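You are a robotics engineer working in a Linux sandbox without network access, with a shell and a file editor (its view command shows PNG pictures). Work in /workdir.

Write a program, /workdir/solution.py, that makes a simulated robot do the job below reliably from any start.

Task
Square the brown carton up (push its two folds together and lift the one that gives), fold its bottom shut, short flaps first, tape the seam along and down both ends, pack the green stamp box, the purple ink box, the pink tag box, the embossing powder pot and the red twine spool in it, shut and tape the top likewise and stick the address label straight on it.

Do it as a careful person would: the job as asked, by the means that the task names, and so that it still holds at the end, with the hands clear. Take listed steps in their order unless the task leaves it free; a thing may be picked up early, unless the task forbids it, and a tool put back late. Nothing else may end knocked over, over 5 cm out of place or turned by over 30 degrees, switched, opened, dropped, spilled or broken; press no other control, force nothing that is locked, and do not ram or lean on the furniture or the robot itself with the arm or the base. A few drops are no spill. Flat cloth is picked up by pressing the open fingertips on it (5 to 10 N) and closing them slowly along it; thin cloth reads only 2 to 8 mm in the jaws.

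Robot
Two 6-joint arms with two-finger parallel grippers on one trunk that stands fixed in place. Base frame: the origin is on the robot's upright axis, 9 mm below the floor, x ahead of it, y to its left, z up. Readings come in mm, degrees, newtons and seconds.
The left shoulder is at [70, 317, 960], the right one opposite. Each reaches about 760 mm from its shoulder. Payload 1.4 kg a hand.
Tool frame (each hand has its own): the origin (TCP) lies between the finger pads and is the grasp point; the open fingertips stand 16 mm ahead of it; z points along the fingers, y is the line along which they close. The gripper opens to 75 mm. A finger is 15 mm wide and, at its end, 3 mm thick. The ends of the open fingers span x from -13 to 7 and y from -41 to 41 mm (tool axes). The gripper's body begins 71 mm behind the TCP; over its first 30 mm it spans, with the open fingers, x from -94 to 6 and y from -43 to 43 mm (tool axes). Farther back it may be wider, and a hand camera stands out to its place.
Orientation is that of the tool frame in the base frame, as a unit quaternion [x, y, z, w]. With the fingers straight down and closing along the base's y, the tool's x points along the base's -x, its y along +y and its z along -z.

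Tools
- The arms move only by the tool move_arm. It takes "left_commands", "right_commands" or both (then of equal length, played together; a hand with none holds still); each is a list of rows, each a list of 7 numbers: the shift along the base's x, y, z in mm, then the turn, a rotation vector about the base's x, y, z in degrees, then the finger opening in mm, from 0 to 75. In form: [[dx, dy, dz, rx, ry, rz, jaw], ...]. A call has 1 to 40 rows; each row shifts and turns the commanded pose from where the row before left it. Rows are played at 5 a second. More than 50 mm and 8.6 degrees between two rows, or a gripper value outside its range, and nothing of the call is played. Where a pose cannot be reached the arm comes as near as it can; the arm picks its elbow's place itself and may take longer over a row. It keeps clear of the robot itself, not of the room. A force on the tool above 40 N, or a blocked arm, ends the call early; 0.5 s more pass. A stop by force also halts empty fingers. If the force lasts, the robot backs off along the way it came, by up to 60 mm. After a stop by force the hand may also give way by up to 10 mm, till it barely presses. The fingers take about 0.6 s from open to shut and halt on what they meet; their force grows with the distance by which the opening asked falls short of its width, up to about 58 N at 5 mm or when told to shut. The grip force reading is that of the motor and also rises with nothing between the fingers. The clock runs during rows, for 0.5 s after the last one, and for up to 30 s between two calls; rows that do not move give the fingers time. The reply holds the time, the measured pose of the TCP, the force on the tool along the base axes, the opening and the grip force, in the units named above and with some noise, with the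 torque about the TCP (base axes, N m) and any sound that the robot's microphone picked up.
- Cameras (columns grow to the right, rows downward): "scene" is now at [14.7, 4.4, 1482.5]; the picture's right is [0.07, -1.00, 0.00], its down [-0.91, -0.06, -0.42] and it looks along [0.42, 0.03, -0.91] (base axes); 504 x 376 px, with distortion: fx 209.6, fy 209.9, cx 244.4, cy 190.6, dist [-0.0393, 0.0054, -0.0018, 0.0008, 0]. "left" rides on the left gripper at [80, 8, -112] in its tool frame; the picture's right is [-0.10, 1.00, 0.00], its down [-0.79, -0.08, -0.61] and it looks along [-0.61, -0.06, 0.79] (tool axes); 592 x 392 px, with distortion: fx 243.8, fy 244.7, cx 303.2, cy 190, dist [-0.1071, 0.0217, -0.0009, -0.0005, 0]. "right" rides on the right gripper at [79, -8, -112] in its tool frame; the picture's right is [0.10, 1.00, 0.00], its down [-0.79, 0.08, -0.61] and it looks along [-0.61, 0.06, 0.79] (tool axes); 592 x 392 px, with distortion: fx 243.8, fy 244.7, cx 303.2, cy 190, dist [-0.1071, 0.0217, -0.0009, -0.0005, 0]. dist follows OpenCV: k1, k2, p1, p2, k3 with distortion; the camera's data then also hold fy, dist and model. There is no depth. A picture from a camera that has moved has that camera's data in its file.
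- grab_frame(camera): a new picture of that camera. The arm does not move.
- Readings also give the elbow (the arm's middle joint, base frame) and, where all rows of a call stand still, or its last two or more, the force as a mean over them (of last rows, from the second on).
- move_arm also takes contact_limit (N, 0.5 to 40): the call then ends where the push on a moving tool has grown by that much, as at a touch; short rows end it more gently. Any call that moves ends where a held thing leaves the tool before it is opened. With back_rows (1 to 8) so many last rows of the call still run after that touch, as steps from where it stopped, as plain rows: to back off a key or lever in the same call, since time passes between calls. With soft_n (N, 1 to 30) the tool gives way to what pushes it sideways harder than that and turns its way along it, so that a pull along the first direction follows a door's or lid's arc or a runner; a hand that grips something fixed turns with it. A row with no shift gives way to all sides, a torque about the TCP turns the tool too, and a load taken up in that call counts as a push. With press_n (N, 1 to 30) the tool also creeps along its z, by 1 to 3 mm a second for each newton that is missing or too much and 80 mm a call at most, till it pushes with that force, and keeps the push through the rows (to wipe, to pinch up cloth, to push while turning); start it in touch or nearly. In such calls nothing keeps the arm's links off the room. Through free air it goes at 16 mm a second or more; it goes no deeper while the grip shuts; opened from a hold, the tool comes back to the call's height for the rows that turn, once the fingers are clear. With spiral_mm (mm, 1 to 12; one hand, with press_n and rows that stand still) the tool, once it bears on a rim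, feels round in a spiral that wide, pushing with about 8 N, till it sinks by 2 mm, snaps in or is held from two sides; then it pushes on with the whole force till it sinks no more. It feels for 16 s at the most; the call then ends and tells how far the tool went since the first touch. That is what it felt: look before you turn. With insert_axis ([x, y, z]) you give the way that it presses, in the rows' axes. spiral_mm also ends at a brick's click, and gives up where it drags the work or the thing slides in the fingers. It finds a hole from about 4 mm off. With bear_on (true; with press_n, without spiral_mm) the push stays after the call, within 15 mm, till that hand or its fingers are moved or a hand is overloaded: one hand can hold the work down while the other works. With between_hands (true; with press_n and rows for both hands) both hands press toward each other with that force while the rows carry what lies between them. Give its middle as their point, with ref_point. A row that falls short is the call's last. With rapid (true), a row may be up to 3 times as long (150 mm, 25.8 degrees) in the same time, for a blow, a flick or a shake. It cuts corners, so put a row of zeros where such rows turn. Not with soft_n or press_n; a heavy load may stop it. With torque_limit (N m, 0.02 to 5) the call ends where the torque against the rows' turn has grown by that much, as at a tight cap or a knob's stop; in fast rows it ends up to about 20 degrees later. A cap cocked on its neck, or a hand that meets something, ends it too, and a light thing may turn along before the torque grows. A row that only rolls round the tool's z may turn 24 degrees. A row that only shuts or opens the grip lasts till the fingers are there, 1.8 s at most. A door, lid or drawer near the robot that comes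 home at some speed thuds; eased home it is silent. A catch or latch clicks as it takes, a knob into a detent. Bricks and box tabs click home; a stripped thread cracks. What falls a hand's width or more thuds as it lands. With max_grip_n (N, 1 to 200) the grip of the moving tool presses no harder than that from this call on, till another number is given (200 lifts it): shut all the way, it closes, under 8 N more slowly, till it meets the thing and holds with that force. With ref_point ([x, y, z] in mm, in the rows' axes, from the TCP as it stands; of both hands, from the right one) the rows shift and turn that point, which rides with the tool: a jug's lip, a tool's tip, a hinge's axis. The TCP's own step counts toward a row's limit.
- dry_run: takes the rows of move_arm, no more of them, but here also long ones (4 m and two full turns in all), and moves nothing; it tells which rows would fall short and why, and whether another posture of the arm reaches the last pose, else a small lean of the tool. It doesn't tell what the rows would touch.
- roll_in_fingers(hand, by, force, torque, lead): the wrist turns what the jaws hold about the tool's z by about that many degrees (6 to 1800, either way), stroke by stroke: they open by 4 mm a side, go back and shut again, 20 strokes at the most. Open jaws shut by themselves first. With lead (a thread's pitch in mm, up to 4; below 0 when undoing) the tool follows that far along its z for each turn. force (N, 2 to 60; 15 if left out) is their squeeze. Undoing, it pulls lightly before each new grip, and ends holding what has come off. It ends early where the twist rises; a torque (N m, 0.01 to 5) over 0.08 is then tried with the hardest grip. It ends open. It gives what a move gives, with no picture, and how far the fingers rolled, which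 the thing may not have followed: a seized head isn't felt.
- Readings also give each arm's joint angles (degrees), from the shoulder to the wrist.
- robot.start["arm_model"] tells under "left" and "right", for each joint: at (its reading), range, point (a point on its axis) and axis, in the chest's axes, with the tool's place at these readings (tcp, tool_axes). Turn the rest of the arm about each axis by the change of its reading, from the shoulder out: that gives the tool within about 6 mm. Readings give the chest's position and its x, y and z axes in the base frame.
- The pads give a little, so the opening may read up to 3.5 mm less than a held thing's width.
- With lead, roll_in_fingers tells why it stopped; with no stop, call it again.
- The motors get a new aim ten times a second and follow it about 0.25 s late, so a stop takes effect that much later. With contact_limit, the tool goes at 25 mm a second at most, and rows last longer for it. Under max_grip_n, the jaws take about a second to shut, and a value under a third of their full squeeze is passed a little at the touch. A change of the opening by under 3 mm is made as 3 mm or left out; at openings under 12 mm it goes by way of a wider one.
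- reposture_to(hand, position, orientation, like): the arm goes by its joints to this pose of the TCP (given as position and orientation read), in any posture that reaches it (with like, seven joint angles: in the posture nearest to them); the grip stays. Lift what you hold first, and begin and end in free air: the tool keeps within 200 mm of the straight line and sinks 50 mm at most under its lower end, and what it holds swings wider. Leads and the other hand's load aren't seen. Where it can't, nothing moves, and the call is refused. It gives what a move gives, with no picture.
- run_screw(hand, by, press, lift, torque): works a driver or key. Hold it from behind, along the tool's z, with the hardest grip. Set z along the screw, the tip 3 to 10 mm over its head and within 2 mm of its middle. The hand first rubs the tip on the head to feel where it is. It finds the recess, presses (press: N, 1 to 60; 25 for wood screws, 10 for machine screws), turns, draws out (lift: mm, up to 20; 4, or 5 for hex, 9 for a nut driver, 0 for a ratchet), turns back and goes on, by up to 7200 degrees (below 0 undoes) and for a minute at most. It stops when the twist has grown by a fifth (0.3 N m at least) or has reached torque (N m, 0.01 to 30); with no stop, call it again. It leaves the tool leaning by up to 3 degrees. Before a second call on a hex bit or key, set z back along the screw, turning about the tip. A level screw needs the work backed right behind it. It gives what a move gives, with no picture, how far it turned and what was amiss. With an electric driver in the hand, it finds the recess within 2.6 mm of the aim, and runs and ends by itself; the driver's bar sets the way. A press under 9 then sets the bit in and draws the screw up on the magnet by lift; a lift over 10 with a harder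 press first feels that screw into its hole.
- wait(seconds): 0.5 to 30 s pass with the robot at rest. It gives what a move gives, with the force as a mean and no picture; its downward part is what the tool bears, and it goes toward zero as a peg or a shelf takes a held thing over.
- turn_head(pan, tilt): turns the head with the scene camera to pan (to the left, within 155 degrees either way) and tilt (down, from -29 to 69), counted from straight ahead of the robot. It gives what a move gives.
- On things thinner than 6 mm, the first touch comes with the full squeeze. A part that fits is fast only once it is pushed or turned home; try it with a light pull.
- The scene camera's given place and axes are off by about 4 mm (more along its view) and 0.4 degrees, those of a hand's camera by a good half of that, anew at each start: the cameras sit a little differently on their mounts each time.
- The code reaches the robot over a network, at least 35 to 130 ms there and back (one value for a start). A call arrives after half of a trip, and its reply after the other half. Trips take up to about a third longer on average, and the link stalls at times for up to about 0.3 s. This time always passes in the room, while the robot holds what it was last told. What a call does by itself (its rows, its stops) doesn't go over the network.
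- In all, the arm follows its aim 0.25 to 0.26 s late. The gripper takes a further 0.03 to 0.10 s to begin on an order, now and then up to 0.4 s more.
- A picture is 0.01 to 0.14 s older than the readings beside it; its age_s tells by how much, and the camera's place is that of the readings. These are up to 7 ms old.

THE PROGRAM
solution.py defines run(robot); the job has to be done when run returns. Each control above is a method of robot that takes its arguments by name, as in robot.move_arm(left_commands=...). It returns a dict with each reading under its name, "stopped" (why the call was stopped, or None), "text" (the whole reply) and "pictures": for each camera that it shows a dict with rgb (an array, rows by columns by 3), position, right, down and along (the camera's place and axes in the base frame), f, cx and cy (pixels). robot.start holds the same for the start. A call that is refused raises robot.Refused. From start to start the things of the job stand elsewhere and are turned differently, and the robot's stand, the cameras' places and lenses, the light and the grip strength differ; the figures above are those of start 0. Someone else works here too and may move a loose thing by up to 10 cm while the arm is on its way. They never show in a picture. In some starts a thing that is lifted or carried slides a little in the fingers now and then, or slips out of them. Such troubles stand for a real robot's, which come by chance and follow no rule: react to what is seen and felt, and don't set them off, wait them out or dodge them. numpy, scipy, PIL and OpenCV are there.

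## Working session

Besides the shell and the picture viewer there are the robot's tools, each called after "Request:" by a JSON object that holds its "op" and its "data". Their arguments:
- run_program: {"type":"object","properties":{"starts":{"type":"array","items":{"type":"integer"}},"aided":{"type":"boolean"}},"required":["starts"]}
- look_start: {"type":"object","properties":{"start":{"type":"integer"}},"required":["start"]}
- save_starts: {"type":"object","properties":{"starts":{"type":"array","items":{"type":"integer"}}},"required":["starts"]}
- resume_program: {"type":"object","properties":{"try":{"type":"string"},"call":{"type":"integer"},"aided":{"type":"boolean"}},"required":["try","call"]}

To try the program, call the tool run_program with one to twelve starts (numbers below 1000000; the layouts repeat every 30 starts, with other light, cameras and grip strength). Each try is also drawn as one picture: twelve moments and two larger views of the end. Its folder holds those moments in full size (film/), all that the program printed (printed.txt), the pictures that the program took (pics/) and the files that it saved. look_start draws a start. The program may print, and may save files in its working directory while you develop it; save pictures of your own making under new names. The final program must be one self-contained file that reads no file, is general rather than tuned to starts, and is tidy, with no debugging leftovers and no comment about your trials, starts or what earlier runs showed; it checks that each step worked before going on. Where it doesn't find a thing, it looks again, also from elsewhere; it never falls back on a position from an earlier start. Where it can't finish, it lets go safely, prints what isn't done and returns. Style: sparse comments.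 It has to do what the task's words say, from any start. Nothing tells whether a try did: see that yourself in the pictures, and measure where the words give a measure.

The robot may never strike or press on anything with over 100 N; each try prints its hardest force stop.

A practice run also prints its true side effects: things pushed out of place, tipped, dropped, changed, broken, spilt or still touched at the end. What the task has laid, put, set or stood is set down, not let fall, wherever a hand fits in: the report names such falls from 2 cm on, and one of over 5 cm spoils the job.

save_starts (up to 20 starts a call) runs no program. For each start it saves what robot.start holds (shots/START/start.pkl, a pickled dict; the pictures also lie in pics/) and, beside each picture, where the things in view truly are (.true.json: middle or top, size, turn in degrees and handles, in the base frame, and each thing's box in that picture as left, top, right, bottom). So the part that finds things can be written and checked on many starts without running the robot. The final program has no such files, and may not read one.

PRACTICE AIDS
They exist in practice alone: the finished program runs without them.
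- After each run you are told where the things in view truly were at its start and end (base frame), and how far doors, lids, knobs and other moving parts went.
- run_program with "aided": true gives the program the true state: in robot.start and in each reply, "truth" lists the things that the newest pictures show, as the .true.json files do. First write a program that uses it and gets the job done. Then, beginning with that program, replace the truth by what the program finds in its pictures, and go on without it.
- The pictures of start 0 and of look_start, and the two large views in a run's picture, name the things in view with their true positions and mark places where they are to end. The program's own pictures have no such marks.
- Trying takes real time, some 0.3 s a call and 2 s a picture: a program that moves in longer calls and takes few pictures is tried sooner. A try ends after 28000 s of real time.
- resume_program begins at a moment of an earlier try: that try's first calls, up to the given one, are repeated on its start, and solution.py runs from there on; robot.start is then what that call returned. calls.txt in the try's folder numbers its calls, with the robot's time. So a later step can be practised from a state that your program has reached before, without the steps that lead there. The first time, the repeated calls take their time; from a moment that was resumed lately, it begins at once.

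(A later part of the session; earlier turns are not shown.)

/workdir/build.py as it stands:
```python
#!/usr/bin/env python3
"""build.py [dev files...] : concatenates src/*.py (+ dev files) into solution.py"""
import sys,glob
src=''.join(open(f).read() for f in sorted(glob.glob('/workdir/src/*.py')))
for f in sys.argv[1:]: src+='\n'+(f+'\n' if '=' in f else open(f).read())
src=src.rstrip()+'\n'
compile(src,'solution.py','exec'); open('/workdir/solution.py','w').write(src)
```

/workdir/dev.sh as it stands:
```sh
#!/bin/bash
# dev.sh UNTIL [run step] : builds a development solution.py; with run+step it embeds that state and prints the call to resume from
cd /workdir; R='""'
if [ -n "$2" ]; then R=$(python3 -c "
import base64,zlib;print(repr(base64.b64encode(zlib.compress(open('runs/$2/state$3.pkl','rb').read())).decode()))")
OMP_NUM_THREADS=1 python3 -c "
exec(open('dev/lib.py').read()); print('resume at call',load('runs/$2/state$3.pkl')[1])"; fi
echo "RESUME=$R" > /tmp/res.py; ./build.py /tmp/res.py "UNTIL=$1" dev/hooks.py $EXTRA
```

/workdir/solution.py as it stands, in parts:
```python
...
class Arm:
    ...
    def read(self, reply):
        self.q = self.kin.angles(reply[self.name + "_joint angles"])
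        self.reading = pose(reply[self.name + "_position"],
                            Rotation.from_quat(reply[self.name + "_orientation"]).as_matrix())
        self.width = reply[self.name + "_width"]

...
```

```bash
cd /workdir && cat src/h_square.py
```

```text
# ---------------------------------------------------------------- handling the carton

FOLD = 180
FLAT_AREA = np.vstack([grid((-126, 126), range(-180, 181, 30), [0], [0]), grid(range(-100, 101, 25), (-180, 180), [0], [0]),
                       grid([0], (-54, 54), [0], [126])])
FLAT_FOLDS = grid([0], (-FOLD, FOLD), [0], [0])
LEAN = 20
WRIST_PLAY = grid(range(-30, 21, 2), range(-20, 46, 5))


def lack(room, wanted):
    return np.maximum(wanted - room, 0) ** 2


def leaning(arm, y, z, lean=LEAN):
    """A fingertip at a fold, pointing down and inward; the right fingers are a little apart."""
    return tip_at((0, y, z), rot(X, -arm.side * lean) @ DOWN, TIP + 8 * Y * (arm.side < 0))


def slanted(az, pitch):
    """Fingers pointing along az and down by pitch, the camera under them."""
    return rot(Z, az) @ rot(Y, pitch - 90) @ DOWN


def level(arm, az, dip):
    """Fingers pointing along az and down by dip, one above the other, the camera on the arm's inner side."""
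    return rot(Z, az) @ axes(rot(Y, dip) @ X, -arm.side * Y)


def folder(arm, angle, off=0, force=0):
    """The fingertips on the outside of a short flap, about the carton's rim."""
    s, c = sincos(angle)
    normal, r = unit((0, arm.side * c, max(s, 0))), 58 if angle > 0 else FLAP
    p = vec(-6, arm.side * (104 - r * s), r * c + 55 - r) + (4 + off) * normal
    return tip_at(p, rot(X, -15 * arm.side) @ slanted(0, 74)), -force * normal


class Handling(Bench):
    def table_room(self, balls):
        """Millimetres between these balls and the other things, as seen from above."""
        posts = [Solid(s.pose, 0 * Z, 2 * s.half + 999 * Z, form=s.form) for s in self.obstacles(self.carton) if s not in self.fixed]
        return clearance(balls, posts + self.fixed)

    @cached_property
    def station(self):
        """The work place: near both arms, with room to turn the carton; its x halves the angle between the arms."""
        spots = grid(range(380, 600, 5), range(-200, 360, 5), [self.table], [134])
        cost = lack(self.table_room(spots[:, None]), 25)
        cost += lack(self.depth(spots), 125) + lack(spots[:, 0], 440)
        x, y, _, _ = spots[(cost + norm(spots[:, :2] - (455, 15)) ** 2 / 100).argmin()]
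        return frame(x, y, self.table, np.mean([arm.bearing((x, y)) for arm in self.arms]))

    def best_place(self, poses, yaw, price=lambda F: 0):
        """The frame near the station in which the arms best reach these poses, given about the carton's rim."""
        steps = grid(range(-60, 100, 12), range(-96, 100, 12), [0], range(-20, 21, 4))
        F = frame(*(steps + (*self.station[:2, 3], self.carton.rim, yaw)).T)
        cost = price(F) + norm(steps / (20, 20, 1, 5)) ** 2 + lack(self.depth(F[:, :3, 3]), 115) + lack(F[:, 0, 3], 435)
        cost += lack(self.table_room(carried(F, grid([0], [0], [-100], [134]))), 15)
        for arm, T in poses:
            q, margin = arm.kin.solve(F @ T)
            room = arm.room(q, self.obstacles(self.carton), jaw=0)
            cost += lack(margin, 12) + lack(room, 20) / 4 + 3 * lack(room, 6)
        log("  place", cost.min(), steps[cost.argmin()])
        return F[cost.argmin()]

    def across(self):
        """The carton's frame with y along its length and x away from the robot."""
        F = turned(self.carton.frame, 90)
        return F if F[:3, 0] @ self.station[:3, 0] > 0 else turned(F, 180)

    def slide_at(self, F):
        """How far the left fold is to travel while the carton opens."""
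        return np.clip(75 - dot(self.station[:3, 3] - F[..., :3, 3], F[..., :3, 1]), 0, 130)

    def lay_out(self):
        """Drags the flat carton to where both hands have room at its folds."""
        def frames(places):
            return frame(places[..., 0], places[..., 1], self.table, places[..., 2])

        def room(places):
            F = frames(places)
            return np.minimum(self.table_room(carried(F, FLAT_AREA)), self.depth(F[..., :3, 3]) - 55)

        solids, (x, y, _) = self.obstacles(self.carton), self.station[:3, 3]
        for _ in range(8):
            here = vec(*self.carton.values[:2], wrap(self.carton.values[3] + 90))
            places = np.vstack([here, grid(x + np.arange(-90, 70, 15), y + np.arange(-140, 210, 7), range(-28, 37, 4))])
            F, wanted = frames(places), np.where(np.arange(len(places)), 12, 4)
            tube = F[:, :3, 3] + (75 - self.slide_at(F))[:, None] * F[:, :3, 1]
            cost = (norm(tube - self.station[:3, 3]) / 20) ** 2 + ((places[:, 2] - heading(self.station)) / 7) ** 2
            cost += lack(room(places), wanted) + lack(self.depth(carried(F, FLAT_FOLDS)).min(-1) - 40, wanted)
            for arm in self.arms:
                q, margin = arm.kin.solve(F @ leaning(arm, arm.side * (FOLD + 9), 5))
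                cost += 2 * lack(arm.room(q, solids, jaw=8 - 8 * arm.side), wanted) + lack(2 * margin, wanted + 4)
                cost += lack((tube + 110 * arm.side * F[:, :3, 1])[:, 0] - 365, wanted)
            if cost[0] < cost.min() + 10:
                return
            path = detour(here, places[cost.argmin()], lambda places: [room(places)], vec(30, 30, 8), 16)[0]
            self.drag(frames(path[:1 + math.ceil(20 / (1 + abs(path[-1, 2] - here[2]) // 55))]))
        raise Failed("the flat carton does not slide into place")

    def drag(self, path):
        def press(arm, F, up=0):
            p = apply(F, arm.side * spot + (11 + up) * Z)
            return tip_at(p, slanted(arm.bearing(p), 78))

        def stroke(arm):
            poses = [press(arm, F) for F in path]
            pulls = [2.5 * unit(apply(B, TIP) - apply(A, TIP) + 1e-3) for A, B in zip(poses, poses[1:])]
            return [(T, pull - 6 * Z) for T, pull in zip(poses[:1] + poses + poses[-1:], [0] + pulls + [pulls[-1], 0])]

        flat = self.carton
        spot = rot(Z, heading(self.station) - heading(path[len(path) // 2])) @ (92 * Y)
        self.approach(flat, lambda: {arm: press(arm, turned(flat.frame, 90), 60) for arm in self.arms})
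        if norm(flat.values[:2] - path[0][:2, 3]) < 12:
            self.both(lambda arm: [press(arm, path[0])], speed=15)
            self.both(stroke, speed=10)
            self.both(lambda arm: [press(arm, path[-1]), press(arm, path[-1], 90)], speed=20)
            flat.values = vec(*path[-1][:3, 3], heading(path[-1]) - 90)
            self.find(flat)

    def fold_at(self, arm):
        """Where this arm's fingertip meets its fold, along the carton and above the table."""
        s, c = sincos(self.carton.skew)
        return arm.side * (105 + 77 * s), 1.5 if arm is self.left else 1.2 + 150 * c

    def span(self):
        return norm(self.left.tip - self.right.tip)

    def crack(self, jaw, squeeze):
        """Pushes the folds together with the right one held up; False if a fingertip misses its fold."""
        def at(arm, out, up, push=0, down=0):
            y, z = self.fold_at(arm)
            F = self.across()
            return F @ leaning(arm, y + arm.side * out, z + up + error.get(arm, 0)), -push * arm.side * F[:3, 1] - down * Z

        (left, right), error, flat = self.arms, {}, self.carton is self.flat
        self.approach(self.carton, lambda: {arm: at(arm, 12, 55)[0] for arm in self.arms})
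        right.jaw, weight = jaw, {left: 2.5, right: 2.5 * flat}
        self.both(lambda arm: [at(arm, 8, 10)] * 2, speed=15)
        self.settle(left, right, times=1)
        self.both(lambda arm: [at(arm, 8, 0, 0, weight[arm])] * 2, speed=5)
        error = {arm: arm.tip[2] - apply(arm.goal, TIP)[2] for arm in self.arms if weight[arm]}
        self.both(lambda arm: [at(arm, 0, 0, push, weight[arm]) for push in (1, 3, 5, 7)], speed=4)
        least = norm(np.subtract(*map(self.fold_at, self.arms))) - 8
        log("  touch", *error.values(), self.span() - least - 8)
        if self.span() > least and self.carton.skew > 80:
            pushes = 7, squeeze, squeeze, squeeze, squeeze, 9
            self.move({left: [at(left, 0, 0, push, 2.5 - push / 16) for push in pushes],
                       right: [at(right, 0, 20, push, push / 16 - 0.5) for push in pushes]}, 5)
            log("  squeezed", right.tip[2] - self.table, self.span() - least - 8)
        if self.span() > least:
            return True
        self.both(lambda arm: [(arm.goal, arm.force / 4), at(arm, 2, 2), at(arm, 8, 2), at(arm, 8, 40)], speed=8)
        return False

    def bend(self):
        """Lifts the right fold till the carton is square and on past that, so that the creases set."""
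        def hands(angle):
            s, c = sincos(angle)
            shift = slide * np.clip((angle - 36) / 54, 0, 1)
            push = vec(0, *(np.interp(angle, (15, 50, 75, 90, 100, 140), force)
                            for force in ((8, 7.3, 6, 4, 1.7, -0.8), (-0.8, -2.5, -4, -6, -10.5, -5.3))))
            brace = vec(0, -push[1] - min(shift / 2, 2.5), -2.5)
            return {left: (F @ leaning(left, y - shift, 2, np.interp(angle, (50, 88), (LEAN, 32))), F[:3, :3] @ brace),
                    right: (F @ leaning(right, y - shift - 212 - 150 * c, 3 + 150 * s, np.interp(angle, (20, 50, 90, 140), (LEAN, 35, 35, 25))),
                            F[:3, :3] @ push)}

        def play(first, last, *arms):
            angles = np.linspace(first, last, 2 + round(abs(last - first) / 3))
            done = self.move({arm: [hands(angle)[arm] for angle in angles] for arm in arms})
            log("  bend", last, apply(inv(F), left.tip), apply(inv(F), right.tip), span - self.span())
            return done

        (left, right), F, span = self.arms, self.across(), self.span()
        start = math.degrees(math.asin(np.clip((right.tip[2] - self.table) / 150, 0.15, 0.98)))
        y, slide, gives = apply(inv(F), left.tip)[1], self.slide_at(F) * (start < 40), True
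        if start < 20:
            gives, start = play(start, 36, left, right) and 8 < span - self.span() < 34, 36
        risen = play(start, 90 if gives else 2, left, right) and right.tip[2] > self.table + 140
        y, slide = apply(inv(F), left.tip)[1], 0
        self.go(left, *[F @ leaning(left, y + out, up, 32 if gives else LEAN) for out, up in ((0, 5), (15, 40), (85, 150), (130, 220))], speed=25)
        if risen:
            play(92, 149, right)
        self.go(right, right.pose, shifted(right.pose, 50 * Z), speed=4)
        self.go(right, shifted(right.goal, 70 * (Z - F[:3, 1])), speed=15)
        self.recognise(*[Carton((*apply(F, (y - 3 - HALF_LENGTH - HALF_WIDTH * sincos(skew)[0]) * Y), heading(F) - 90, skew))
                         for skew in ((3, 25, 50, 70) if gives else (50, 70))], self.flat)

    def recognise(self, *guesses):
        """Takes the carton to be as in the first guess that fits the pictures well, or else as in the best."""
        views = self.look()
        best = next((guess for guess in guesses if guess.fit(views, 60, 25) and guess.score > 0.6), None)
        self.things[0] = best or max(guesses, key=lambda guess: guess.score)
        if self.carton.skew > 86:
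            self.flat.values, self.things[0] = self.carton.values[:4], self.flat
        if not best:
            self.find(self.carton)

    def square(self):
        for jaw, squeeze in (16, 19), (13, 22), (16, 25), (19, 22), (12, 26), (16, 28), (13, 28):
            if self.carton is self.flat:
                self.lay_out()
            if self.crack(jaw, squeeze):
                self.bend()
            else:
                self.find(self.carton)
            if self.carton.skew < 8:
                return
        raise Failed("the carton does not open")

    def wrist(self, arm, F, half, up=0):
        """The best pose, and its cost, for fingertips on an upright wall half a span to the arm's side of a frame.

        They grip only while the fingers are nearly level; the hand rolls as the frame tilts."""
        inward = -arm.side * F[:3, 1]
        p = F[:3, 3] - half * inward + up * Z
        square_on = -arm.side * wrap(azimuth(inward) - arm.bearing(p))
        swing, twist = (WRIST_PLAY + (np.interp(square_on, (-10, 55, 125), (12, 38, 74)), azimuth((F[2, 2], -F[2, 0])))).T
        T = frame(*p, arm.bearing(p) - arm.side * swing) @ pose(R=level(arm, 0, 13)) @ frame(0, 0, 0, -arm.side * twist) @ pose(-TIP)
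        q, margin = arm.kin.solve(T)
        lacks = lack(margin, 10) + lack(arm.room(q, self.obstacles(self.carton), jaw=0), 12) + lack(60 - abs(square_on - swing), 0)
        best = (lacks + norm(WRIST_PLAY / (5, 8)) ** 2).argmin()
        return T[best], lacks[best]

    def clamp(self, half, path_of, force=5):
        """Presses a fingertip on each of two opposite walls and carries the point between them through some frames."""
        def at(arm, F, push=0, out=0, up=0):
            return self.wrist(arm, F, half + BOARD + out, up)[0], -push * arm.side * F[:3, 1]

        def hover():
            F = path_of()[0]
            return {arm: at(arm, F, 0, 32, 25)[0] for arm in self.arms}

        self.approach(self.carton, hover, "scene")
        first, *_, last = path = path_of()
        self.both(lambda arm: [at(arm, first, 0, 14)], speed=18)
        self.both(lambda arm: [at(arm, first, push) for push in (0, 1.5, 3, force)], speed=5)
        self.both(lambda arm: [at(arm, F, force) for F in path], speed=11, turn=3.2)
        log("  clamp", *[apply(inv(last), arm.tip) for arm in self.arms])
        self.both(lambda arm: [at(arm, last, push) for push in (force, 3, 1.5, 0)] + [at(arm, last, 0, 20), at(arm, last, 0, 32, 25)], speed=12)

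    def roll(self, grip, edge, beyond, lying, bottom_shut):
        """Tips the carton over its far edge, so that its middle ends that far beyond the edge; True if it went over."""
        def path():
            for ahead in range(0, 120, 15):
                self.planned = self.station @ pose(ahead * X)
                A, B = self.across() @ pose(edge * X), self.planned @ pose(-beyond * X)
                frames = [blend(A, B, min(a / (top - 12), 1), 0 * X) @ swung(a) for a in range(0, 91, 5)]
                if all(self.wrist(arm, F, HALF_LENGTH + BOARD)[1] < 50 for F in frames[4::2] for arm in self.arms):
                    break
            return frames

        def swung(angle):
            slack, twist = (np.interp(angle, (0, top - 35, top + 5, 90), course) for course in ((0, 4, 12, 4), (0, 0, 60, 20)))
            return pose(rot(Y, angle) @ lever + slack * Z, rot(Y, twist))

        lever = vec(grip[0] - edge, 0, grip[1])
        top = azimuth((lever[2], -lever[0]))
        self.clamp(HALF_LENGTH, path)
        rolled = Carton((*self.planned[:3, 3], heading(self.station) + 90, 0), lying, bottom_shut)
        self.carton.values[:3] = apply(self.planned, (grip[1] - beyond - grip[0]) * X)
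        self.recognise(rolled, self.carton)
        return self.carton is rolled

    def stand_up(self):
        if self.carton.skew > 9:
            self.square()
        if not self.roll((-35, 83), 125, 78, lying=False, bottom_shut=False):
            raise Failed("the carton does not tip onto its flaps")

    def face(self, seam, place=None, slack=(10, 3.5)):
        """Turns and slides the standing carton till its seam has this heading and its middle this place."""
        def path():
            now = carton.values[3]
            left = seam - now
            start = wrap(now - heading(self.station) + np.clip(left, -90, 90) / 2, 90) - np.clip(left, -90, 90) / 2
            start = start if abs(start) <= 50 else wrap(start, 90)
            self.planned = np.clip(start + left, -50, 50) - start
            A = frame(*carton.values[:2], carton.rim - 24, heading(self.station) + start)
            B = frame(*place[:2], carton.rim - 24, heading(A) + self.planned)
            return [A] + [shifted(blend(A, B, s), 3 * Z) for s in np.linspace(0, 1, 9)] + [B]

        carton, place = self.carton, self.station[:3, 3] if place is None else place
        for _ in range(7):
            if norm(carton.values[:2] - place[:2]) < slack[0] and abs(seam - carton.values[3]) < slack[1]:
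                return
            on_ends = abs(wrap(heading(path()[0]) - carton.values[3], 180)) > 45
            self.clamp(HALF_LENGTH if on_ends else HALF_WIDTH, path)
            carton.values[:4] = *place[:2], self.table, carton.values[3] + self.planned
            self.find(carton, "scene")
        raise Failed("the carton does not turn into place")

    def rim_frame(self):
        F = self.across()
        F[2, 3] = self.carton.rim
        return F

    def flap_toward(self, way):
        return round((azimuth(way) - self.carton.values[3]) / 90) % 4

    def fold_short_flaps(self):
        def at(*stage):
            F, (T, force) = self.rim_frame(), folder(*stage)
            return F @ T, F[:3, :3] @ force

        def now(arm):
            return self.carton.flaps[self.flap_toward(arm.side * self.station[:3, 1])]

        def stroke(arm):
            there = [at(arm, a, 0, np.interp(a, (now(arm), now(arm) + 45, 132), (0, 4, 7.5))) for a in np.linspace(now(arm), 132, 18)]
            return there + there[-1:] + [at(arm, a, 0, (a - 70) / 12) for a in (115, 100, 85, 70)]

        for _ in range(3):
            self.approach(self.carton, lambda: {arm: at(arm, now(arm), 35)[0] for arm in self.arms}, "scene")
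            self.both(lambda arm: [at(arm, now(arm), 8)] + stroke(arm), speed=14)
            self.both(lambda arm: [shifted(arm.goal, 80 * Z + 60 * arm.side * self.station[:3, 1])], speed=25)
            self.carton.flaps[::2] = 67
            self.find(self.carton, loose=range(4))
            if self.carton.flaps[::2].min() > 57:
                return
        raise Failed("the short flaps do not stay folded")

    def face_robot(self):
        yaw = self.carton.values[3]
        self.face(yaw + wrap(heading(self.station) + 90 - yaw, 180), slack=(25, 8))

    def fold_long_flap(self, far):
        """Presses the flap's corner down with the right hand's flank; True if it went down."""
        def at(angle, up=0, force=0):
            s, c = sincos(angle)
            r = np.interp(angle, (50, 90), (76, 70))
            p = (76 - r * s, -105, r * c + 9 + up) if far else (r * s - 88, -105, r * c + 11 + up)
            return F @ tip_at(p, level(right, 70, 12), right.point), -force * Z

        right, F = self.right, self.rim_frame()
        i = self.flap_toward(F[:3, 0] * (1 if far else -1))
        now, right.point = self.carton.flaps[i], TIP - (22 if far else 30) * Z
        self.reach({right: at(now, 30)[0]}, 0)
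        self.go(right, at(now, 8), at(now), at(now, 0, 7),
                *[at(a, 0, np.interp(a, (0, 15, 40, 70), (7, 10, 10, 6))) for a in np.linspace(now, 90, 18)], speed=10)
        down = right.tip[2] < self.carton.rim + 35
        log("  long", apply(inv(F), right.tip))
        self.go(right, *[at(a, 4) for a in np.linspace(90, 30, 8)], at(20, 35), speed=15)
        right.point, self.carton.flaps[i] = TIP, 42 if down else now
        return down

    def fold_flaps(self):
        def holder(z):
            F, (s, _) = self.rim_frame(), sincos(carton.flaps)
            gap = FLAP / 2 * (s[2] - s[0]) * carton.frame[:3, 0]
            return shifted(F @ tip_at((-28, 0, z), slanted(0, 72)), gap)

        carton, left = self.carton, self.left
        self.fold_short_flaps()
        for _ in range(4):
            self.face_robot()
            far = self.flap_toward(self.station[:3, 0])
            if carton.flaps[far] < 32:
                self.approach(carton, lambda: {left: holder(110), self.right: self.rim_frame() @ tip_at((60, -170, 125), level(self.right, 70, 12))})
                self.go(left, holder(45), speed=20, jaw=75)
                self.settle(left)
                self.go(left, (holder(-8), -3 * Z), speed=10)
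                log("  holder", apply(inv(self.rim_frame()), left.tip))
                done = self.fold_long_flap(True)
                self.go(left, holder(110), shifted(holder(130), 150 * self.station[:3, 1]), speed=18)
            if carton.flaps[far] >= 32:
                self.find(carton, loose=range(4))
                self.fold_long_flap(False)
            self.find(carton, loose=range(4))
            if carton.flaps[1::2].min() >= 32:
                return
        raise Failed("the long flaps do not stay folded")
```

```bash
cd /workdir && ./dev.sh 9 && python3 -c "import ast;ast.parse(open('solution.py').read())" && wc solution.py
```

```text
  2067  12885 102723 solution.py
```

Request:
{"op": "run_program", "data": {"starts": [61,67,33,27,28,29,30,34,35,36], "aided": true}}

```text
start 61: the program ran to its end; ended at 1204 s after 639 calls; force stops 0; side effects: none; picture: runs/062_start61/film.png
truly, at the start (base frame, mm): green stamp box middle [542.0, 563.0, 766.0], turned -65.0 degrees; brown carton inside top [463.0, 190.0, 823.0], turned -71.0 degrees; purple ink box middle [462.0, 526.0, 764.0], turned -65.0 degrees; pink tag box middle [381.0, 487.0, 762.0], turned -65.0 degrees; embossing powder pot middle [539.0, 471.0, 770.0], turned -65.0 degrees; red twine spool middle [453.0, 430.0, 771.0], turned -65.0 degrees; address label middle [549.0, -327.0, 820.0], turned -72.0 degrees; brown carton back bottom flap middle [469.0, 34.0, 755.0], turned to 0.0 degrees (shut 90.0, open 0.0); brown carton front bottom flap middle [421.0, 176.0, 746.0], turned to 0.0 degrees (shut 90.0, open 0.0); brown carton left bottom flap middle [415.0, 206.0, 753.0], turned to 0.0 degrees (shut 90.0, open 0.0); brown carton right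 bottom flap middle [482.0, 7.0, 749.0], turned to -0.0 degrees (shut 90.0, open 0.0); brown carton back wall middle [553.0, 63.0, 755.0], turned to 178.0 degrees (shut 90.0, open 0.0); brown carton left wall middle [496.0, 233.0, 753.0], turned to 2.0 degrees (shut 90.0, open 0.0); red tape gun middle [547.0, -137.0, 774.0], turned 8.0 degrees; order goods board middle [474.0, 491.0, 750.0], turned -65.0 degrees; brown carton back top flap middle [637.0, 91.0, 755.0], turned to 0.0 degrees (shut 90.0, open 0.0)
truly, at the end (base frame, mm): brown carton middle [497.0, -22.0, 797.0], turned -148.0 degrees; address label middle [471.0, 16.0, 850.0], turned -58.0 degrees; brown carton back top flap middle [436.0, 76.0, 848.0], turned to 90.1 degrees (shut 90.0, open 0.0)
truly, parts that move: brown carton back bottom flap turns from 90 (shut) to 0 (open) degrees: 0 at the start, -1.5 to 90.6 on the way, 89.9 at the end; brown carton front bottom flap turns from 90 (shut) to 0 (open) degrees: 0 at the start, -1 to 90.3 on the way, 89.9 at the end; brown carton left bottom flap turns from 90 (shut) to 0 (open) degrees: 0 at the start, 0 to 98.9 on the way, 89.7 at the end; brown carton right bottom flap turns from 90 (shut) to 0 (open) degrees: -0 at the start, -0 to 99.8 on the way, 89.7 at the end; brown carton back wall turns from 90 (shut) to 0 (open) degrees: 178 at the start, 45 to 178 on the way, 90.3 at the end; brown carton left wall turns from 90 (shut) to 0 (open) degrees: 2 at the start, 2 to 135 on the way, 89.7 at the end; brown carton back top flap turns from 90 (shut) to 0 (open) degrees: 0 at the start, 0 to 90.8 on the way, 90.1 at the end; brown carton left top flap turns from 90 (shut) to 0 (open) degrees: 0 at the start, -97.2 to 97.9 on the way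, 89.8 at the end
reached 10 639 1203.4

start 67: the program ran to its end; ended at 216 s after 146 calls; force stops 0; side effects: none; picture: runs/062_start67/film.png
truly, at the start (base frame, mm): brown carton middle [467.0, 240.0, 736.0], turned 30.0 degrees; green stamp box middle [468.0, 586.0, 756.0], turned -88.0 degrees; brown carton inside top [489.0, 201.0, 813.0], turned 30.0 degrees; purple ink box middle [380.0, 582.0, 754.0], turned -88.0 degrees; pink tag box middle [290.0, 578.0, 752.0], turned -88.0 degrees; embossing powder pot middle [430.0, 502.0, 760.0], turned -88.0 degrees; red twine spool middle [335.0, 498.0, 761.0], turned -88.0 degrees; address label middle [579.0, -161.0, 810.0], turned -79.0 degrees; order goods board middle [378.0, 546.0, 740.0], turned -88.0 degrees; brown carton left bottom flap middle [483.0, 151.0, 743.0], turned to 0.0 degrees (shut 90.0, open 0.0); brown carton left wall middle [440.0, 225.0, 743.0], turned to 2.0 degrees (shut 90.0, open 0.0); brown carton front bottom flap middle [511.0, 163.0, 736.0], turned to 0.0 degrees (shut 90.0, open 0.0); red tape gun middle [560.0, -16.0, 764.0], turned 17.0 degrees; brown carton left top flap middle [398.0, 298.0, 743.0], turned to 0.0 degrees (shut 90.0, open 0.0); brown carton front top flap middle [422.0, 317.0, 736.0], turned to 0.0 degrees (shut 90.0, open 0.0); label feeder middle [604.0, -156.0, 772.0], turned -79.0 degrees
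truly, at the end (base frame, mm): brown carton middle [405.0, 103.0, 736.0], turned -79.0 degrees; green stamp box middle [468.0, 586.0, 756.0], turned -88.0 degrees; purple ink box middle [380.0, 582.0, 754.0], turned -88.0 degrees; pink tag box middle [290.0, 578.0, 752.0], turned -88.0 degrees; embossing powder pot middle [430.0, 502.0, 760.0], turned -88.0 degrees; red twine spool middle [335.0, 498.0, 761.0], turned -88.0 degrees; address label middle [579.0, -161.0, 810.0], turned -79.0 degrees; brown carton back bottom flap middle [318.0, 85.0, 890.0], turned to 0.4 degrees (shut 90.0, open 0.0); brown carton back wall middle [405.0, 103.0, 890.0], turned to 90.3 degrees (shut 90.0, open 0.0); brown carton back top flap middle [492.0, 120.0, 890.0], turned to 0.4 degrees (shut 90.0, open 0.0)
truly, parts that move: brown carton left bottom flap turns from 90 (shut) to 0 (open) degrees: 0 at the start, -0.1 to 0.4 on the way, -0.1 at the end; brown carton left wall turns from 90 (shut) to 0 (open) degrees: 2 at the start, 2 to 135 on the way, 135 at the end; brown carton front bottom flap turns from 90 (shut) to 0 (open) degrees: 0 at the start, 0 to 0.4 on the way, 0.4 at the end; brown carton left top flap turns from 90 (shut) to 0 (open) degrees: 0 at the start, 0 to 1 on the way, 1 at the end; brown carton front top flap turns from 90 (shut) to 0 (open) degrees: 0 at the start, 0 to 0.4 on the way, 0.4 at the end; brown carton back wall turns from 90 (shut) to 0 (open) degrees: 178 at the start, 45 to 178 on the way, 90.3 at the end; brown carton back top flap turns from 90 (shut) to 0 (open) degrees: 0 at the start, 0 to 0.5 on the way, 0.4 at the end; brown carton back bottom flap turns from 90 (shut) to 0 (open) degrees: 0 at the start, 0 to 0.5 on the way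, 0.4 at the end
FAILED 1 146 Failed('the carton is not to be seen')

start 33: the program ran to its end; ended at 633 s after 369 calls; force stops 0; side effects: carton left top is still touched; carton right top is still touched; picture: runs/062_start33/film.png
truly, at the start (base frame, mm): brown carton middle [496.0, 45.0, 735.0], turned -99.0 degrees; green stamp box middle [675.0, 266.0, 755.0], turned -155.0 degrees; brown carton inside top [452.0, 52.0, 812.0], turned -99.0 degrees; purple ink box middle [638.0, 346.0, 753.0], turned -155.0 degrees; pink tag box middle [600.0, 427.0, 751.0], turned -155.0 degrees; embossing powder pot middle [583.0, 269.0, 759.0], turned -155.0 degrees; red twine spool middle [543.0, 356.0, 760.0], turned -155.0 degrees; address label middle [478.0, -461.0, 809.0], turned -98.0 degrees; brown carton back bottom flap middle [385.0, -90.0, 745.0], turned to 0.0 degrees (shut 90.0, open 0.0); brown carton front bottom flap middle [408.0, 58.0, 735.0], turned to 0.0 degrees (shut 90.0, open 0.0); brown carton back wall middle [473.0, -103.0, 745.0], turned to 178.0 degrees (shut 90.0, open 0.0); brown carton left bottom flap middle [417.0, 88.0, 742.0], turned to 0.0 degrees (shut 90.0, open 0.0); brown carton left wall middle [501.0, 74.0, 742.0], turned to 2.0 degrees (shut 90.0, open 0.0); brown carton back top flap middle [560.0, -117.0, 745.0], turned to 0.0 degrees (shut 90.0, open 0.0); brown carton front top flap middle [584.0, 31.0, 735.0], turned to 0.0 degrees (shut 90.0, open 0.0); red tape gun middle [529.0, -278.0, 763.0], turned -10.0 degrees
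truly, at the end (base frame, mm): brown carton middle [271.0, 8.0, 735.0], turned 94.0 degrees; green stamp box middle [675.0, 266.0, 755.0], turned -155.0 degrees; purple ink box middle [638.0, 346.0, 753.0], turned -155.0 degrees; pink tag box middle [600.0, 427.0, 751.0], turned -155.0 degrees; embossing powder pot middle [583.0, 269.0, 759.0], turned -155.0 degrees; red twine spool middle [543.0, 356.0, 760.0], turned -155.0 degrees; address label middle [478.0, -461.0, 809.0], turned -98.0 degrees; brown carton back top flap middle [219.0, 50.0, 899.0], turned to 0.6 degrees (shut 90.0, open 0.0); brown carton back wall middle [306.0, 50.0, 879.0], turned to 90.2 degrees (shut 90.0, open 0.0); brown carton left top flap middle [212.0, -74.0, 855.0], turned to 0.2 degrees (shut 90.0, open 0.0); brown carton left wall middle [295.0, -74.0, 835.0], turned to 89.8 degrees (shut 90.0, open 0.0); brown carton back bottom flap middle [346.0, 40.0, 831.0], turned to 89.9 degrees (shut 90.0, open 0.0)
truly, parts that move: brown carton back bottom flap turns from 90 (shut) to 0 (open) degrees: 0 at the start, -1.5 to 90.5 on the way, 89.9 at the end; brown carton front bottom flap turns from 90 (shut) to 0 (open) degrees: 0 at the start, -1.4 to 90.3 on the way, 90.1 at the end; brown carton back wall turns from 90 (shut) to 0 (open) degrees: 178 at the start, 45 to 178 on the way, 90.2 at the end; brown carton left bottom flap turns from 90 (shut) to 0 (open) degrees: 0 at the start, 0 to 96.7 on the way, 89.8 at the end; brown carton left wall turns from 90 (shut) to 0 (open) degrees: 2 at the start, 2 to 135 on the way, 89.8 at the end; brown carton back top flap turns from 90 (shut) to 0 (open) degrees: 0 at the start, -1.1 to 1.1 on the way, 0.6 at the end; brown carton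 front top flap turns from 90 (shut) to 0 (open) degrees: 0 at the start, 0 to 4.1 on the way, -0 at the end; brown carton left top flap turns from 90 (shut) to 0 (open) degrees: 0 at the start, 0 to 2 on the way, 0.2 at the end
FAILED 5 369 Failed('the carton is not to be seen')

start 27: the program ran to its end; ended at 1316 s after 695 calls; force stops 0; side effects: none; picture: runs/062_start27/film.png
truly, at the start (base frame, mm): brown carton middle [433.0, -76.0, 752.0], turned -101.0 degrees; green stamp box middle [448.0, 135.0, 771.0], turned 122.0 degrees; brown carton inside top [390.0, -68.0, 828.0], turned -101.0 degrees; purple ink box middle [522.0, 182.0, 769.0], turned 122.0 degrees; pink tag box middle [598.0, 230.0, 767.0], turned 122.0 degrees; embossing powder pot middle [439.0, 227.0, 775.0], turned 122.0 degrees; red twine spool middle [520.0, 278.0, 776.0], turned 122.0 degrees; address label middle [292.0, -565.0, 825.0], turned -82.0 degrees; label feeder middle [318.0, -562.0, 787.0], turned -82.0 degrees; red tape gun middle [384.0, -397.0, 779.0], turned -13.0 degrees; brown carton right bottom flap middle [316.0, -237.0, 754.0], turned to -0.0 degrees (shut 90.0, open 0.0); brown carton right wall middle [400.0, -253.0, 754.0], turned to 2.0 degrees (shut 90.0, open 0.0); brown carton back bottom flap middle [318.0, -207.0, 761.0], turned to 0.0 degrees (shut 90.0, open 0.0); brown carton back wall middle [405.0, -223.0, 761.0], turned to 178.0 degrees (shut 90.0, open 0.0); brown carton back top flap middle [493.0, -240.0, 761.0], turned to 0.0 degrees (shut 90.0, open 0.0); order goods board middle [506.0, 215.0, 755.0], turned 122.0 degrees
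truly, at the end (base frame, mm): address label middle [292.0, -565.0, 825.0], turned -82.0 degrees; brown carton left top flap middle [567.0, -30.0, 849.0], turned to 89.8 degrees (shut 90.0, open 0.0); brown carton left wall middle [600.0, -11.0, 802.0], turned to 89.7 degrees (shut 90.0, open 0.0); brown carton back top flap middle [488.0, -30.0, 853.0], turned to 90.1 degrees (shut 90.0, open 0.0); label feeder middle [318.0, -562.0, 787.0], turned -82.0 degrees; brown carton back wall middle [469.0, 3.0, 802.0], turned to 90.3 degrees (shut 90.0, open 0.0); order goods board middle [506.0, 214.0, 755.0], turned 126.0 degrees; brown carton front top flap middle [526.0, -97.0, 853.0], turned to 90.1 degrees (shut 90.0, open 0.0); brown carton back bottom flap middle [488.0, -30.0, 752.0], turned to 89.9 degrees (shut 90.0, open 0.0); brown carton right top flap middle [447.0, -97.0, 849.0], turned to 89.8 degrees (shut 90.0, open 0.0); red tape gun middle [389.0, -401.0, 779.0], turned -14.0 degrees; yellow t-shirt middle [804.0, 259.0, 772.0], its own corners (two of the hem, then the upper outer ends) [[767.0, 219.0, 751.0], [751.0, 284.0, 751.0], [786.0, 312.0, 751.0], [853.0, 168.0, 751.0]], the middle of its top edge [803.0, 289.0, 780.0], 29% lying open; brown carton right wall middle [413.0, -115.0, 802.0], turned to 89.7 degrees (shut 90.0, open 0.0); carton leaflet middle [777.0, -178.0, 883.0], turned -107.0 degrees
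truly, parts that move: brown carton right bottom flap turns from 90 (shut) to 0 (open) degrees: -0 at the start, -0 to 102.2 on the way, 89.7 at the end; brown carton right wall turns from 90 (shut) to 0 (open) degrees: 2 at the start, 2 to 135 on the way, 89.7 at the end; brown carton back bottom flap turns from 90 (shut) to 0 (open) degrees: 0 at the start, -1.5 to 90.6 on the way, 89.9 at the end; brown carton back wall turns from 90 (shut) to 0 (open) degrees: 178 at the start, 45 to 178 on the way, 90.3 at the end; brown carton back top flap turns from 90 (shut) to 0 (open) degrees: 0 at the start, -0.7 to 90.6 on the way, 90.1 at the end; brown carton front bottom flap turns from 90 (shut) to 0 (open) degrees: 0 at the start, -1.4 to 90.3 on the way, 89.9 at the end; brown carton left bottom flap turns from 90 (shut) to 0 (open) degrees: 0 at the start, -0.3 to 105.4 on the way, 89.7 at the end; brown carton left wall turns from 90 (shut) to 0 (open) degrees: 2 at the start, 2 to 135 on the way, 89.7 at the end
FAILED 9 695 Failed('the arm was stopped on its way')

start 28: the program ran to its end; ended at 1179 s after 629 calls; force stops 0; side effects: none; picture: runs/062_start28/film.png
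truly, at the start (base frame, mm): brown carton middle [482.0, -6.0, 741.0], turned -90.0 degrees; green stamp box middle [578.0, 224.0, 760.0], turned -147.0 degrees; brown carton inside top [437.0, -6.0, 818.0], turned -90.0 degrees; purple ink box middle [530.0, 297.0, 758.0], turned -147.0 degrees; pink tag box middle [480.0, 372.0, 756.0], turned -147.0 degrees; embossing powder pot middle [487.0, 213.0, 764.0], turned -147.0 degrees; red twine spool middle [434.0, 293.0, 765.0], turned -147.0 degrees; address label middle [478.0, -535.0, 814.0], turned -72.0 degrees; label feeder middle [502.0, -527.0, 777.0], turned -72.0 degrees; red tape gun middle [476.0, -329.0, 768.0], turned 0.0 degrees; brown carton right bottom flap middle [396.0, -186.0, 743.0], turned to -0.0 degrees (shut 90.0, open 0.0); brown carton right wall middle [481.0, -186.0, 743.0], turned to 2.0 degrees (shut 90.0, open 0.0); brown carton back bottom flap middle [392.0, -156.0, 750.0], turned to 0.0 degrees (shut 90.0, open 0.0); brown carton back wall middle [481.0, -156.0, 750.0], turned to 178.0 degrees (shut 90.0, open 0.0); order goods board middle [498.0, 281.0, 744.0], turned -147.0 degrees; brown carton back top flap middle [570.0, -156.0, 750.0], turned to 0.0 degrees (shut 90.0, open 0.0)
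truly, at the end (base frame, mm): brown carton middle [541.0, -110.0, 792.0], turned -149.0 degrees; address label middle [478.0, -535.0, 814.0], turned -72.0 degrees
truly, parts that move: brown carton right bottom flap turns from 90 (shut) to 0 (open) degrees: -0 at the start, -0 to 98.2 on the way, 89.7 at the end; brown carton right wall turns from 90 (shut) to 0 (open) degrees: 2 at the start, 2 to 135 on the way, 89.7 at the end; brown carton back bottom flap turns from 90 (shut) to 0 (open) degrees: 0 at the start, -1.5 to 90.5 on the way, 89.9 at the end; brown carton back wall turns from 90 (shut) to 0 (open) degrees: 178 at the start, 45 to 178 on the way, 90.3 at the end; brown carton back top flap turns from 90 (shut) to 0 (open) degrees: 0 at the start, -1.4 to 90.8 on the way, 89.8 at the end; brown carton left bottom flap turns from 90 (shut) to 0 (open) degrees: 0 at the start, 0 to 98.1 on the way, 89.7 at the end; brown carton front bottom flap turns from 90 (shut) to 0 (open) degrees: 0 at the start, -1.5 to 90.3 on the way, 89.9 at the end; brown carton left wall turns from 90 (shut) to 0 (open) degrees: 2 at the start, 2 to 135 on the way, 89.7 at the end
FAILED 9 629 Failed('the address label is not to be seen')

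start 29: the program ran to its end; ended at 211 s after 134 calls; force stops 0; side effects: none; picture: runs/062_start29/film.png
truly, at the start (base frame, mm): brown carton middle [390.0, 239.0, 741.0], turned -60.0 degrees; green stamp box middle [318.0, 425.0, 760.0], turned -174.0 degrees; brown carton inside top [351.0, 216.0, 818.0], turned -60.0 degrees; purple ink box middle [309.0, 513.0, 758.0], turned -174.0 degrees; pink tag box middle [300.0, 602.0, 756.0], turned -174.0 degrees; embossing powder pot middle [232.0, 459.0, 764.0], turned -174.0 degrees; red twine spool middle [223.0, 553.0, 765.0], turned -174.0 degrees; address label middle [513.0, -282.0, 814.0], turned -62.0 degrees; brown carton back bottom flap middle [389.0, 65.0, 750.0], turned to 0.0 degrees (shut 90.0, open 0.0); brown carton front bottom flap middle [313.0, 194.0, 741.0], turned to 0.0 degrees (shut 90.0, open 0.0); brown carton left bottom flap middle [301.0, 222.0, 748.0], turned to 0.0 degrees (shut 90.0, open 0.0); brown carton back wall middle [465.0, 110.0, 750.0], turned to 178.0 degrees (shut 90.0, open 0.0); order goods board middle [273.0, 513.0, 744.0], turned -174.0 degrees; brown carton left wall middle [374.0, 265.0, 748.0], turned to 2.0 degrees (shut 90.0, open 0.0); brown carton left top flap middle [448.0, 308.0, 748.0], turned to 0.0 degrees (shut 90.0, open 0.0); red tape gun middle [476.0, -116.0, 768.0], turned 16.0 degrees
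truly, at the end (base frame, mm): brown carton middle [486.0, 232.0, 741.0], turned -115.0 degrees; green stamp box middle [318.0, 425.0, 760.0], turned -174.0 degrees; brown carton inside top [445.0, 251.0, 818.0], turned -115.0 degrees; purple ink box middle [309.0, 513.0, 758.0], turned -174.0 degrees; pink tag box middle [300.0, 602.0, 756.0], turned -174.0 degrees; embossing powder pot middle [232.0, 459.0, 764.0], turned -174.0 degrees; red twine spool middle [223.0, 553.0, 765.0], turned -174.0 degrees; address label middle [513.0, -282.0, 814.0], turned -62.0 degrees
truly, parts that move: brown carton back bottom flap turns from 90 (shut) to 0 (open) degrees: 0 at the start, -0.1 to 0.2 on the way, 0.2 at the end; brown carton front bottom flap turns from 90 (shut) to 0 (open) degrees: 0 at the start, 0 to 2.1 on the way, 0.9 at the end; brown carton left bottom flap turns from 90 (shut) to 0 (open) degrees: 0 at the start, -1.7 to 0 on the way, -0.3 at the end; brown carton back wall turns from 90 (shut) to 0 (open) degrees: 178 at the start, 130.7 to 178 on the way, 165.3 at the end; brown carton left wall turns from 90 (shut) to 0 (open) degrees: 2 at the start, 2 to 49.3 on the way, 14.7 at the end; brown carton left top flap turns from 90 (shut) to 0 (open) degrees: 0 at the start, -0.6 to 0 on the way, -0.6 at the end; brown carton front top flap turns from 90 (shut) to 0 (open) degrees: 0 at the start, 0 to 0.9 on the way, 0.9 at the end; brown carton back top flap turns from 90 (shut) to 0 (open) degrees: 0 at the start, -1.3 to 0.1 on the way, -1.3 at the end
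FAILED 1 134 Failed('the carton is not to be seen')

start 30: the program ran to its end; ended at 233 s after 146 calls; force stops 0; side effects: none; picture: runs/062_start30/film.png
truly, at the start (base frame, mm): brown carton middle [465.0, 271.0, 742.0], turned -70.0 degrees; green stamp box middle [577.0, 557.0, 761.0], turned -91.0 degrees; brown carton inside top [423.0, 256.0, 818.0], turned -70.0 degrees; purple ink box middle [489.0, 559.0, 759.0], turned -91.0 degrees; pink tag box middle [399.0, 561.0, 757.0], turned -91.0 degrees; embossing powder pot middle [533.0, 476.0, 765.0], turned -91.0 degrees; red twine spool middle [438.0, 478.0, 766.0], turned -91.0 degrees; address label middle [540.0, -255.0, 815.0], turned -82.0 degrees; brown carton back bottom flap middle [434.0, 100.0, 751.0], turned to 0.0 degrees (shut 90.0, open 0.0); brown carton front bottom flap middle [382.0, 241.0, 742.0], turned to 0.0 degrees (shut 90.0, open 0.0); red tape gun middle [529.0, -58.0, 769.0], turned 1.0 degrees; brown carton back wall middle [517.0, 131.0, 751.0], turned to 178.0 degrees (shut 90.0, open 0.0); brown carton left bottom flap middle [375.0, 270.0, 748.0], turned to 0.0 degrees (shut 90.0, open 0.0); order goods board middle [484.0, 523.0, 745.0], turned -91.0 degrees; brown carton left wall middle [455.0, 300.0, 748.0], turned to 2.0 degrees (shut 90.0, open 0.0); brown carton back top flap middle [601.0, 162.0, 751.0], turned to 0.0 degrees (shut 90.0, open 0.0)
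truly, at the end (base frame, mm): brown carton middle [445.0, 65.0, 742.0], turned -75.0 degrees; green stamp box middle [575.0, 572.0, 761.0], turned -90.0 degrees; purple ink box middle [487.0, 572.0, 759.0], turned -90.0 degrees; pink tag box middle [397.0, 572.0, 757.0], turned -90.0 degrees; embossing powder pot middle [535.0, 485.0, 765.0], turned -87.0 degrees; red twine spool middle [438.0, 490.0, 766.0], turned -90.0 degrees; address label middle [540.0, -255.0, 815.0], turned -82.0 degrees; brown carton back bottom flap middle [359.0, 42.0, 895.0], turned to 0.0 degrees (shut 90.0, open 0.0); brown carton back wall middle [445.0, 65.0, 895.0], turned to 90.3 degrees (shut 90.0, open 0.0); brown carton left bottom flap middle [336.0, 147.0, 819.0], turned to 0.2 degrees (shut 90.0, open 0.0)
truly, parts that move: brown carton back bottom flap turns from 90 (shut) to 0 (open) degrees: 0 at the start, 0 to 0.2 on the way, 0 at the end; brown carton front bottom flap turns from 90 (shut) to 0 (open) degrees: 0 at the start, -0.1 to 0.2 on the way, 0.2 at the end; brown carton back wall turns from 90 (shut) to 0 (open) degrees: 178 at the start, 45 to 178 on the way, 90.3 at the end; brown carton left bottom flap turns from 90 (shut) to 0 (open) degrees: 0 at the start, 0 to 0.2 on the way, 0.2 at the end; brown carton left wall turns from 90 (shut) to 0 (open) degrees: 2 at the start, 2 to 135 on the way, 135 at the end; brown carton back top flap turns from 90 (shut) to 0 (open) degrees: 0 at the start, 0 to 0.2 on the way, 0.2 at the end; brown carton left top flap turns from 90 (shut) to 0 (open) degrees: 0 at the start, 0 to 1.3 on the way, 1.3 at the end; brown carton front top flap turns from 90 (shut) to 0 (open) degrees: 0 at the start, 0 to 0.2 on the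 way, 0.1 at the end
FAILED 1 146 Failed('the carton is not to be seen')

start 34: the program ran to its end; ended at 1197 s after 620 calls; force stops 0; side effects: none; picture: runs/062_start34/film.png
truly, at the start (base frame, mm): brown carton middle [403.0, 88.0, 732.0], turned -82.0 degrees; green stamp box middle [360.0, 466.0, 751.0], turned 18.0 degrees; brown carton inside top [358.0, 82.0, 809.0], turned -82.0 degrees; purple ink box middle [388.0, 383.0, 749.0], turned 18.0 degrees; pink tag box middle [416.0, 297.0, 747.0], turned 18.0 degrees; embossing powder pot middle [451.0, 452.0, 755.0], turned 18.0 degrees; red twine spool middle [481.0, 362.0, 756.0], turned 18.0 degrees; address label middle [437.0, -414.0, 806.0], turned -76.0 degrees; order goods board middle [423.0, 390.0, 735.0], turned 18.0 degrees; brown carton back bottom flap middle [335.0, -72.0, 741.0], turned to 0.0 degrees (shut 90.0, open 0.0); brown carton front bottom flap middle [315.0, 76.0, 732.0], turned to 0.0 degrees (shut 90.0, open 0.0); brown carton left bottom flap middle [314.0, 107.0, 739.0], turned to 0.0 degrees (shut 90.0, open 0.0); brown carton back wall middle [423.0, -60.0, 741.0], turned to 178.0 degrees (shut 90.0, open 0.0); brown carton left wall middle [399.0, 118.0, 739.0], turned to 2.0 degrees (shut 90.0, open 0.0); red tape gun middle [389.0, -236.0, 759.0], turned 2.0 degrees; brown carton back top flap middle [511.0, -48.0, 741.0], turned to 0.0 degrees (shut 90.0, open 0.0)
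truly, at the end (base frame, mm): brown carton middle [499.0, -35.0, 783.0], turned -146.0 degrees; address label middle [469.0, -2.0, 836.0], turned -55.0 degrees
truly, parts that move: brown carton back bottom flap turns from 90 (shut) to 0 (open) degrees: 0 at the start, -1.5 to 90.6 on the way, 89.9 at the end; brown carton front bottom flap turns from 90 (shut) to 0 (open) degrees: 0 at the start, -1.2 to 90.3 on the way, 89.9 at the end; brown carton left bottom flap turns from 90 (shut) to 0 (open) degrees: 0 at the start, 0 to 99.1 on the way, 89.7 at the end; brown carton back wall turns from 90 (shut) to 0 (open) degrees: 178 at the start, 45 to 178 on the way, 90.3 at the end; brown carton left wall turns from 90 (shut) to 0 (open) degrees: 2 at the start, 2 to 135 on the way, 89.7 at the end; brown carton back top flap turns from 90 (shut) to 0 (open) degrees: 0 at the start, -1 to 90.7 on the way, 90 at the end; brown carton left top flap turns from 90 (shut) to 0 (open) degrees: 0 at the start, -95.6 to 97.4 on the way, 89.7 at the end; brown carton front top flap turns from 90 (shut) to 0 (open) degrees: 0 at the start, 0 to 90.2 on the way, 90 at the end
reached 10 620 1195.8

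start 35: the program ran to its end; ended at 810 s after 447 calls; force stops 0; side effects: none; picture: runs/062_start35/film.png
truly, at the start (base frame, mm): brown carton middle [468.0, 102.0, 744.0], turned -87.0 degrees; green stamp box middle [534.0, 429.0, 763.0], turned -69.0 degrees; brown carton inside top [424.0, 99.0, 821.0], turned -87.0 degrees; purple ink box middle [452.0, 397.0, 761.0], turned -69.0 degrees; pink tag box middle [368.0, 365.0, 759.0], turned -69.0 degrees; embossing powder pot middle [524.0, 337.0, 767.0], turned -69.0 degrees; red twine spool middle [436.0, 303.0, 768.0], turned -69.0 degrees; address label middle [555.0, -414.0, 817.0], turned -68.0 degrees; brown carton back bottom flap middle [387.0, -53.0, 753.0], turned to 0.0 degrees (shut 90.0, open 0.0); brown carton front bottom flap middle [380.0, 97.0, 744.0], turned to 0.0 degrees (shut 90.0, open 0.0); brown carton left bottom flap middle [382.0, 127.0, 751.0], turned to 0.0 degrees (shut 90.0, open 0.0); brown carton back wall middle [476.0, -48.0, 753.0], turned to 178.0 degrees (shut 90.0, open 0.0); brown carton left wall middle [467.0, 132.0, 751.0], turned to 2.0 degrees (shut 90.0, open 0.0); brown carton back top flap middle [565.0, -43.0, 753.0], turned to 0.0 degrees (shut 90.0, open 0.0); brown carton front top flap middle [557.0, 106.0, 744.0], turned to 0.0 degrees (shut 90.0, open 0.0); brown carton left top flap middle [552.0, 136.0, 751.0], turned to 0.0 degrees (shut 90.0, open 0.0)
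truly, at the end (base frame, mm): brown carton middle [380.0, 6.0, 795.0], turned 55.0 degrees; green stamp box middle [533.0, 425.0, 763.0], turned -70.0 degrees; brown carton inside top [443.0, -38.0, 750.0], turned 55.0 degrees; purple ink box middle [503.0, -31.0, 762.0], turned -125.0 degrees; pink tag box middle [457.0, -100.0, 760.0], turned 53.0 degrees; embossing powder pot middle [400.0, -85.0, 768.0], turned 58.0 degrees; red twine spool middle [471.0, 21.0, 769.0], turned -124.0 degrees; address label middle [555.0, -414.0, 817.0], turned -68.0 degrees; brown carton left top flap middle [366.0, -148.0, 868.0], turned to -46.6 degrees (shut 90.0, open 0.0); brown carton front top flap middle [380.0, 6.0, 884.0], turned to 0.5 degrees (shut 90.0, open 0.0); brown carton back top flap middle [506.0, -81.0, 884.0], turned to 0.2 degrees (shut 90.0, open 0.0)
truly, parts that move: brown carton back bottom flap turns from 90 (shut) to 0 (open) degrees: 0 at the start, -1.5 to 90.6 on the way, 90 at the end; brown carton front bottom flap turns from 90 (shut) to 0 (open) degrees: 0 at the start, -1.3 to 90.3 on the way, 90 at the end; brown carton left bottom flap turns from 90 (shut) to 0 (open) degrees: 0 at the start, 0 to 99.5 on the way, 89.7 at the end; brown carton back wall turns from 90 (shut) to 0 (open) degrees: 178 at the start, 45 to 178 on the way, 90.2 at the end; brown carton left wall turns from 90 (shut) to 0 (open) degrees: 2 at the start, 2 to 135 on the way, 89.8 at the end; brown carton back top flap turns from 90 (shut) to 0 (open) degrees: 0 at the start, -1.2 to 1.1 on the way, 0.2 at the end; brown carton front top flap turns from 90 (shut) to 0 (open) degrees: 0 at the start, 0 to 4 on the way, 0.5 at the end; brown carton left top flap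 turns from 90 (shut) to 0 (open) degrees: 0 at the start, -94.3 to 1.2 on the way, -46.6 at the end
FAILED 6 447 Failed('the green stamp box is not to be seen')

start 36: the program ran to its end; ended at 1078 s after 563 calls; force stops 0; side effects: none; picture: runs/062_start36/film.png
truly, at the start (base frame, mm): brown carton middle [517.0, 223.0, 732.0], turned -86.0 degrees; green stamp box middle [484.0, 424.0, 751.0], turned -162.0 degrees; brown carton inside top [472.0, 220.0, 809.0], turned -86.0 degrees; purple ink box middle [457.0, 507.0, 749.0], turned -162.0 degrees; pink tag box middle [428.0, 593.0, 747.0], turned -162.0 degrees; embossing powder pot middle [393.0, 438.0, 755.0], turned -162.0 degrees; red twine spool middle [363.0, 528.0, 756.0], turned -162.0 degrees; address label middle [579.0, -264.0, 806.0], turned -85.0 degrees; order goods board middle [421.0, 500.0, 735.0], turned -162.0 degrees; brown carton back bottom flap middle [438.0, 67.0, 741.0], turned to 0.0 degrees (shut 90.0, open 0.0); brown carton right bottom flap middle [444.0, 38.0, 735.0], turned to -0.0 degrees (shut 90.0, open 0.0); brown carton left bottom flap middle [430.0, 247.0, 739.0], turned to 0.0 degrees (shut 90.0, open 0.0); brown carton back wall middle [527.0, 74.0, 741.0], turned to 178.0 degrees (shut 90.0, open 0.0); brown carton front bottom flap middle [428.0, 217.0, 732.0], turned to 0.0 degrees (shut 90.0, open 0.0); brown carton left wall middle [514.0, 253.0, 739.0], turned to 2.0 degrees (shut 90.0, open 0.0); red tape gun middle [535.0, -114.0, 759.0], turned 1.0 degrees
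truly, at the end (base frame, mm): brown carton middle [501.0, 19.0, 783.0], turned -146.0 degrees; address label middle [477.0, 56.0, 836.0], turned -57.0 degrees
truly, parts that move: brown carton back bottom flap turns from 90 (shut) to 0 (open) degrees: 0 at the start, -1.5 to 90.5 on the way, 90 at the end; brown carton right bottom flap turns from 90 (shut) to 0 (open) degrees: -0 at the start, -0 to 97.9 on the way, 89.7 at the end; brown carton left bottom flap turns from 90 (shut) to 0 (open) degrees: 0 at the start, 0 to 97.9 on the way, 89.7 at the end; brown carton back wall turns from 90 (shut) to 0 (open) degrees: 178 at the start, 45 to 178 on the way, 90.5 at the end; brown carton front bottom flap turns from 90 (shut) to 0 (open) degrees: 0 at the start, -1 to 90.3 on the way, 90 at the end; brown carton left wall turns from 90 (shut) to 0 (open) degrees: 2 at the start, 2 to 135 on the way, 89.5 at the end; brown carton left top flap turns from 90 (shut) to 0 (open) degrees: 0 at the start, -95 to 96.2 on the way, 89.8 at the end; brown carton right wall turns from 90 (shut) to 0 (open) degrees: 2 at the start, 2 to 135 on the way, 89.5 at the end
reached 10 563 1077.5
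```

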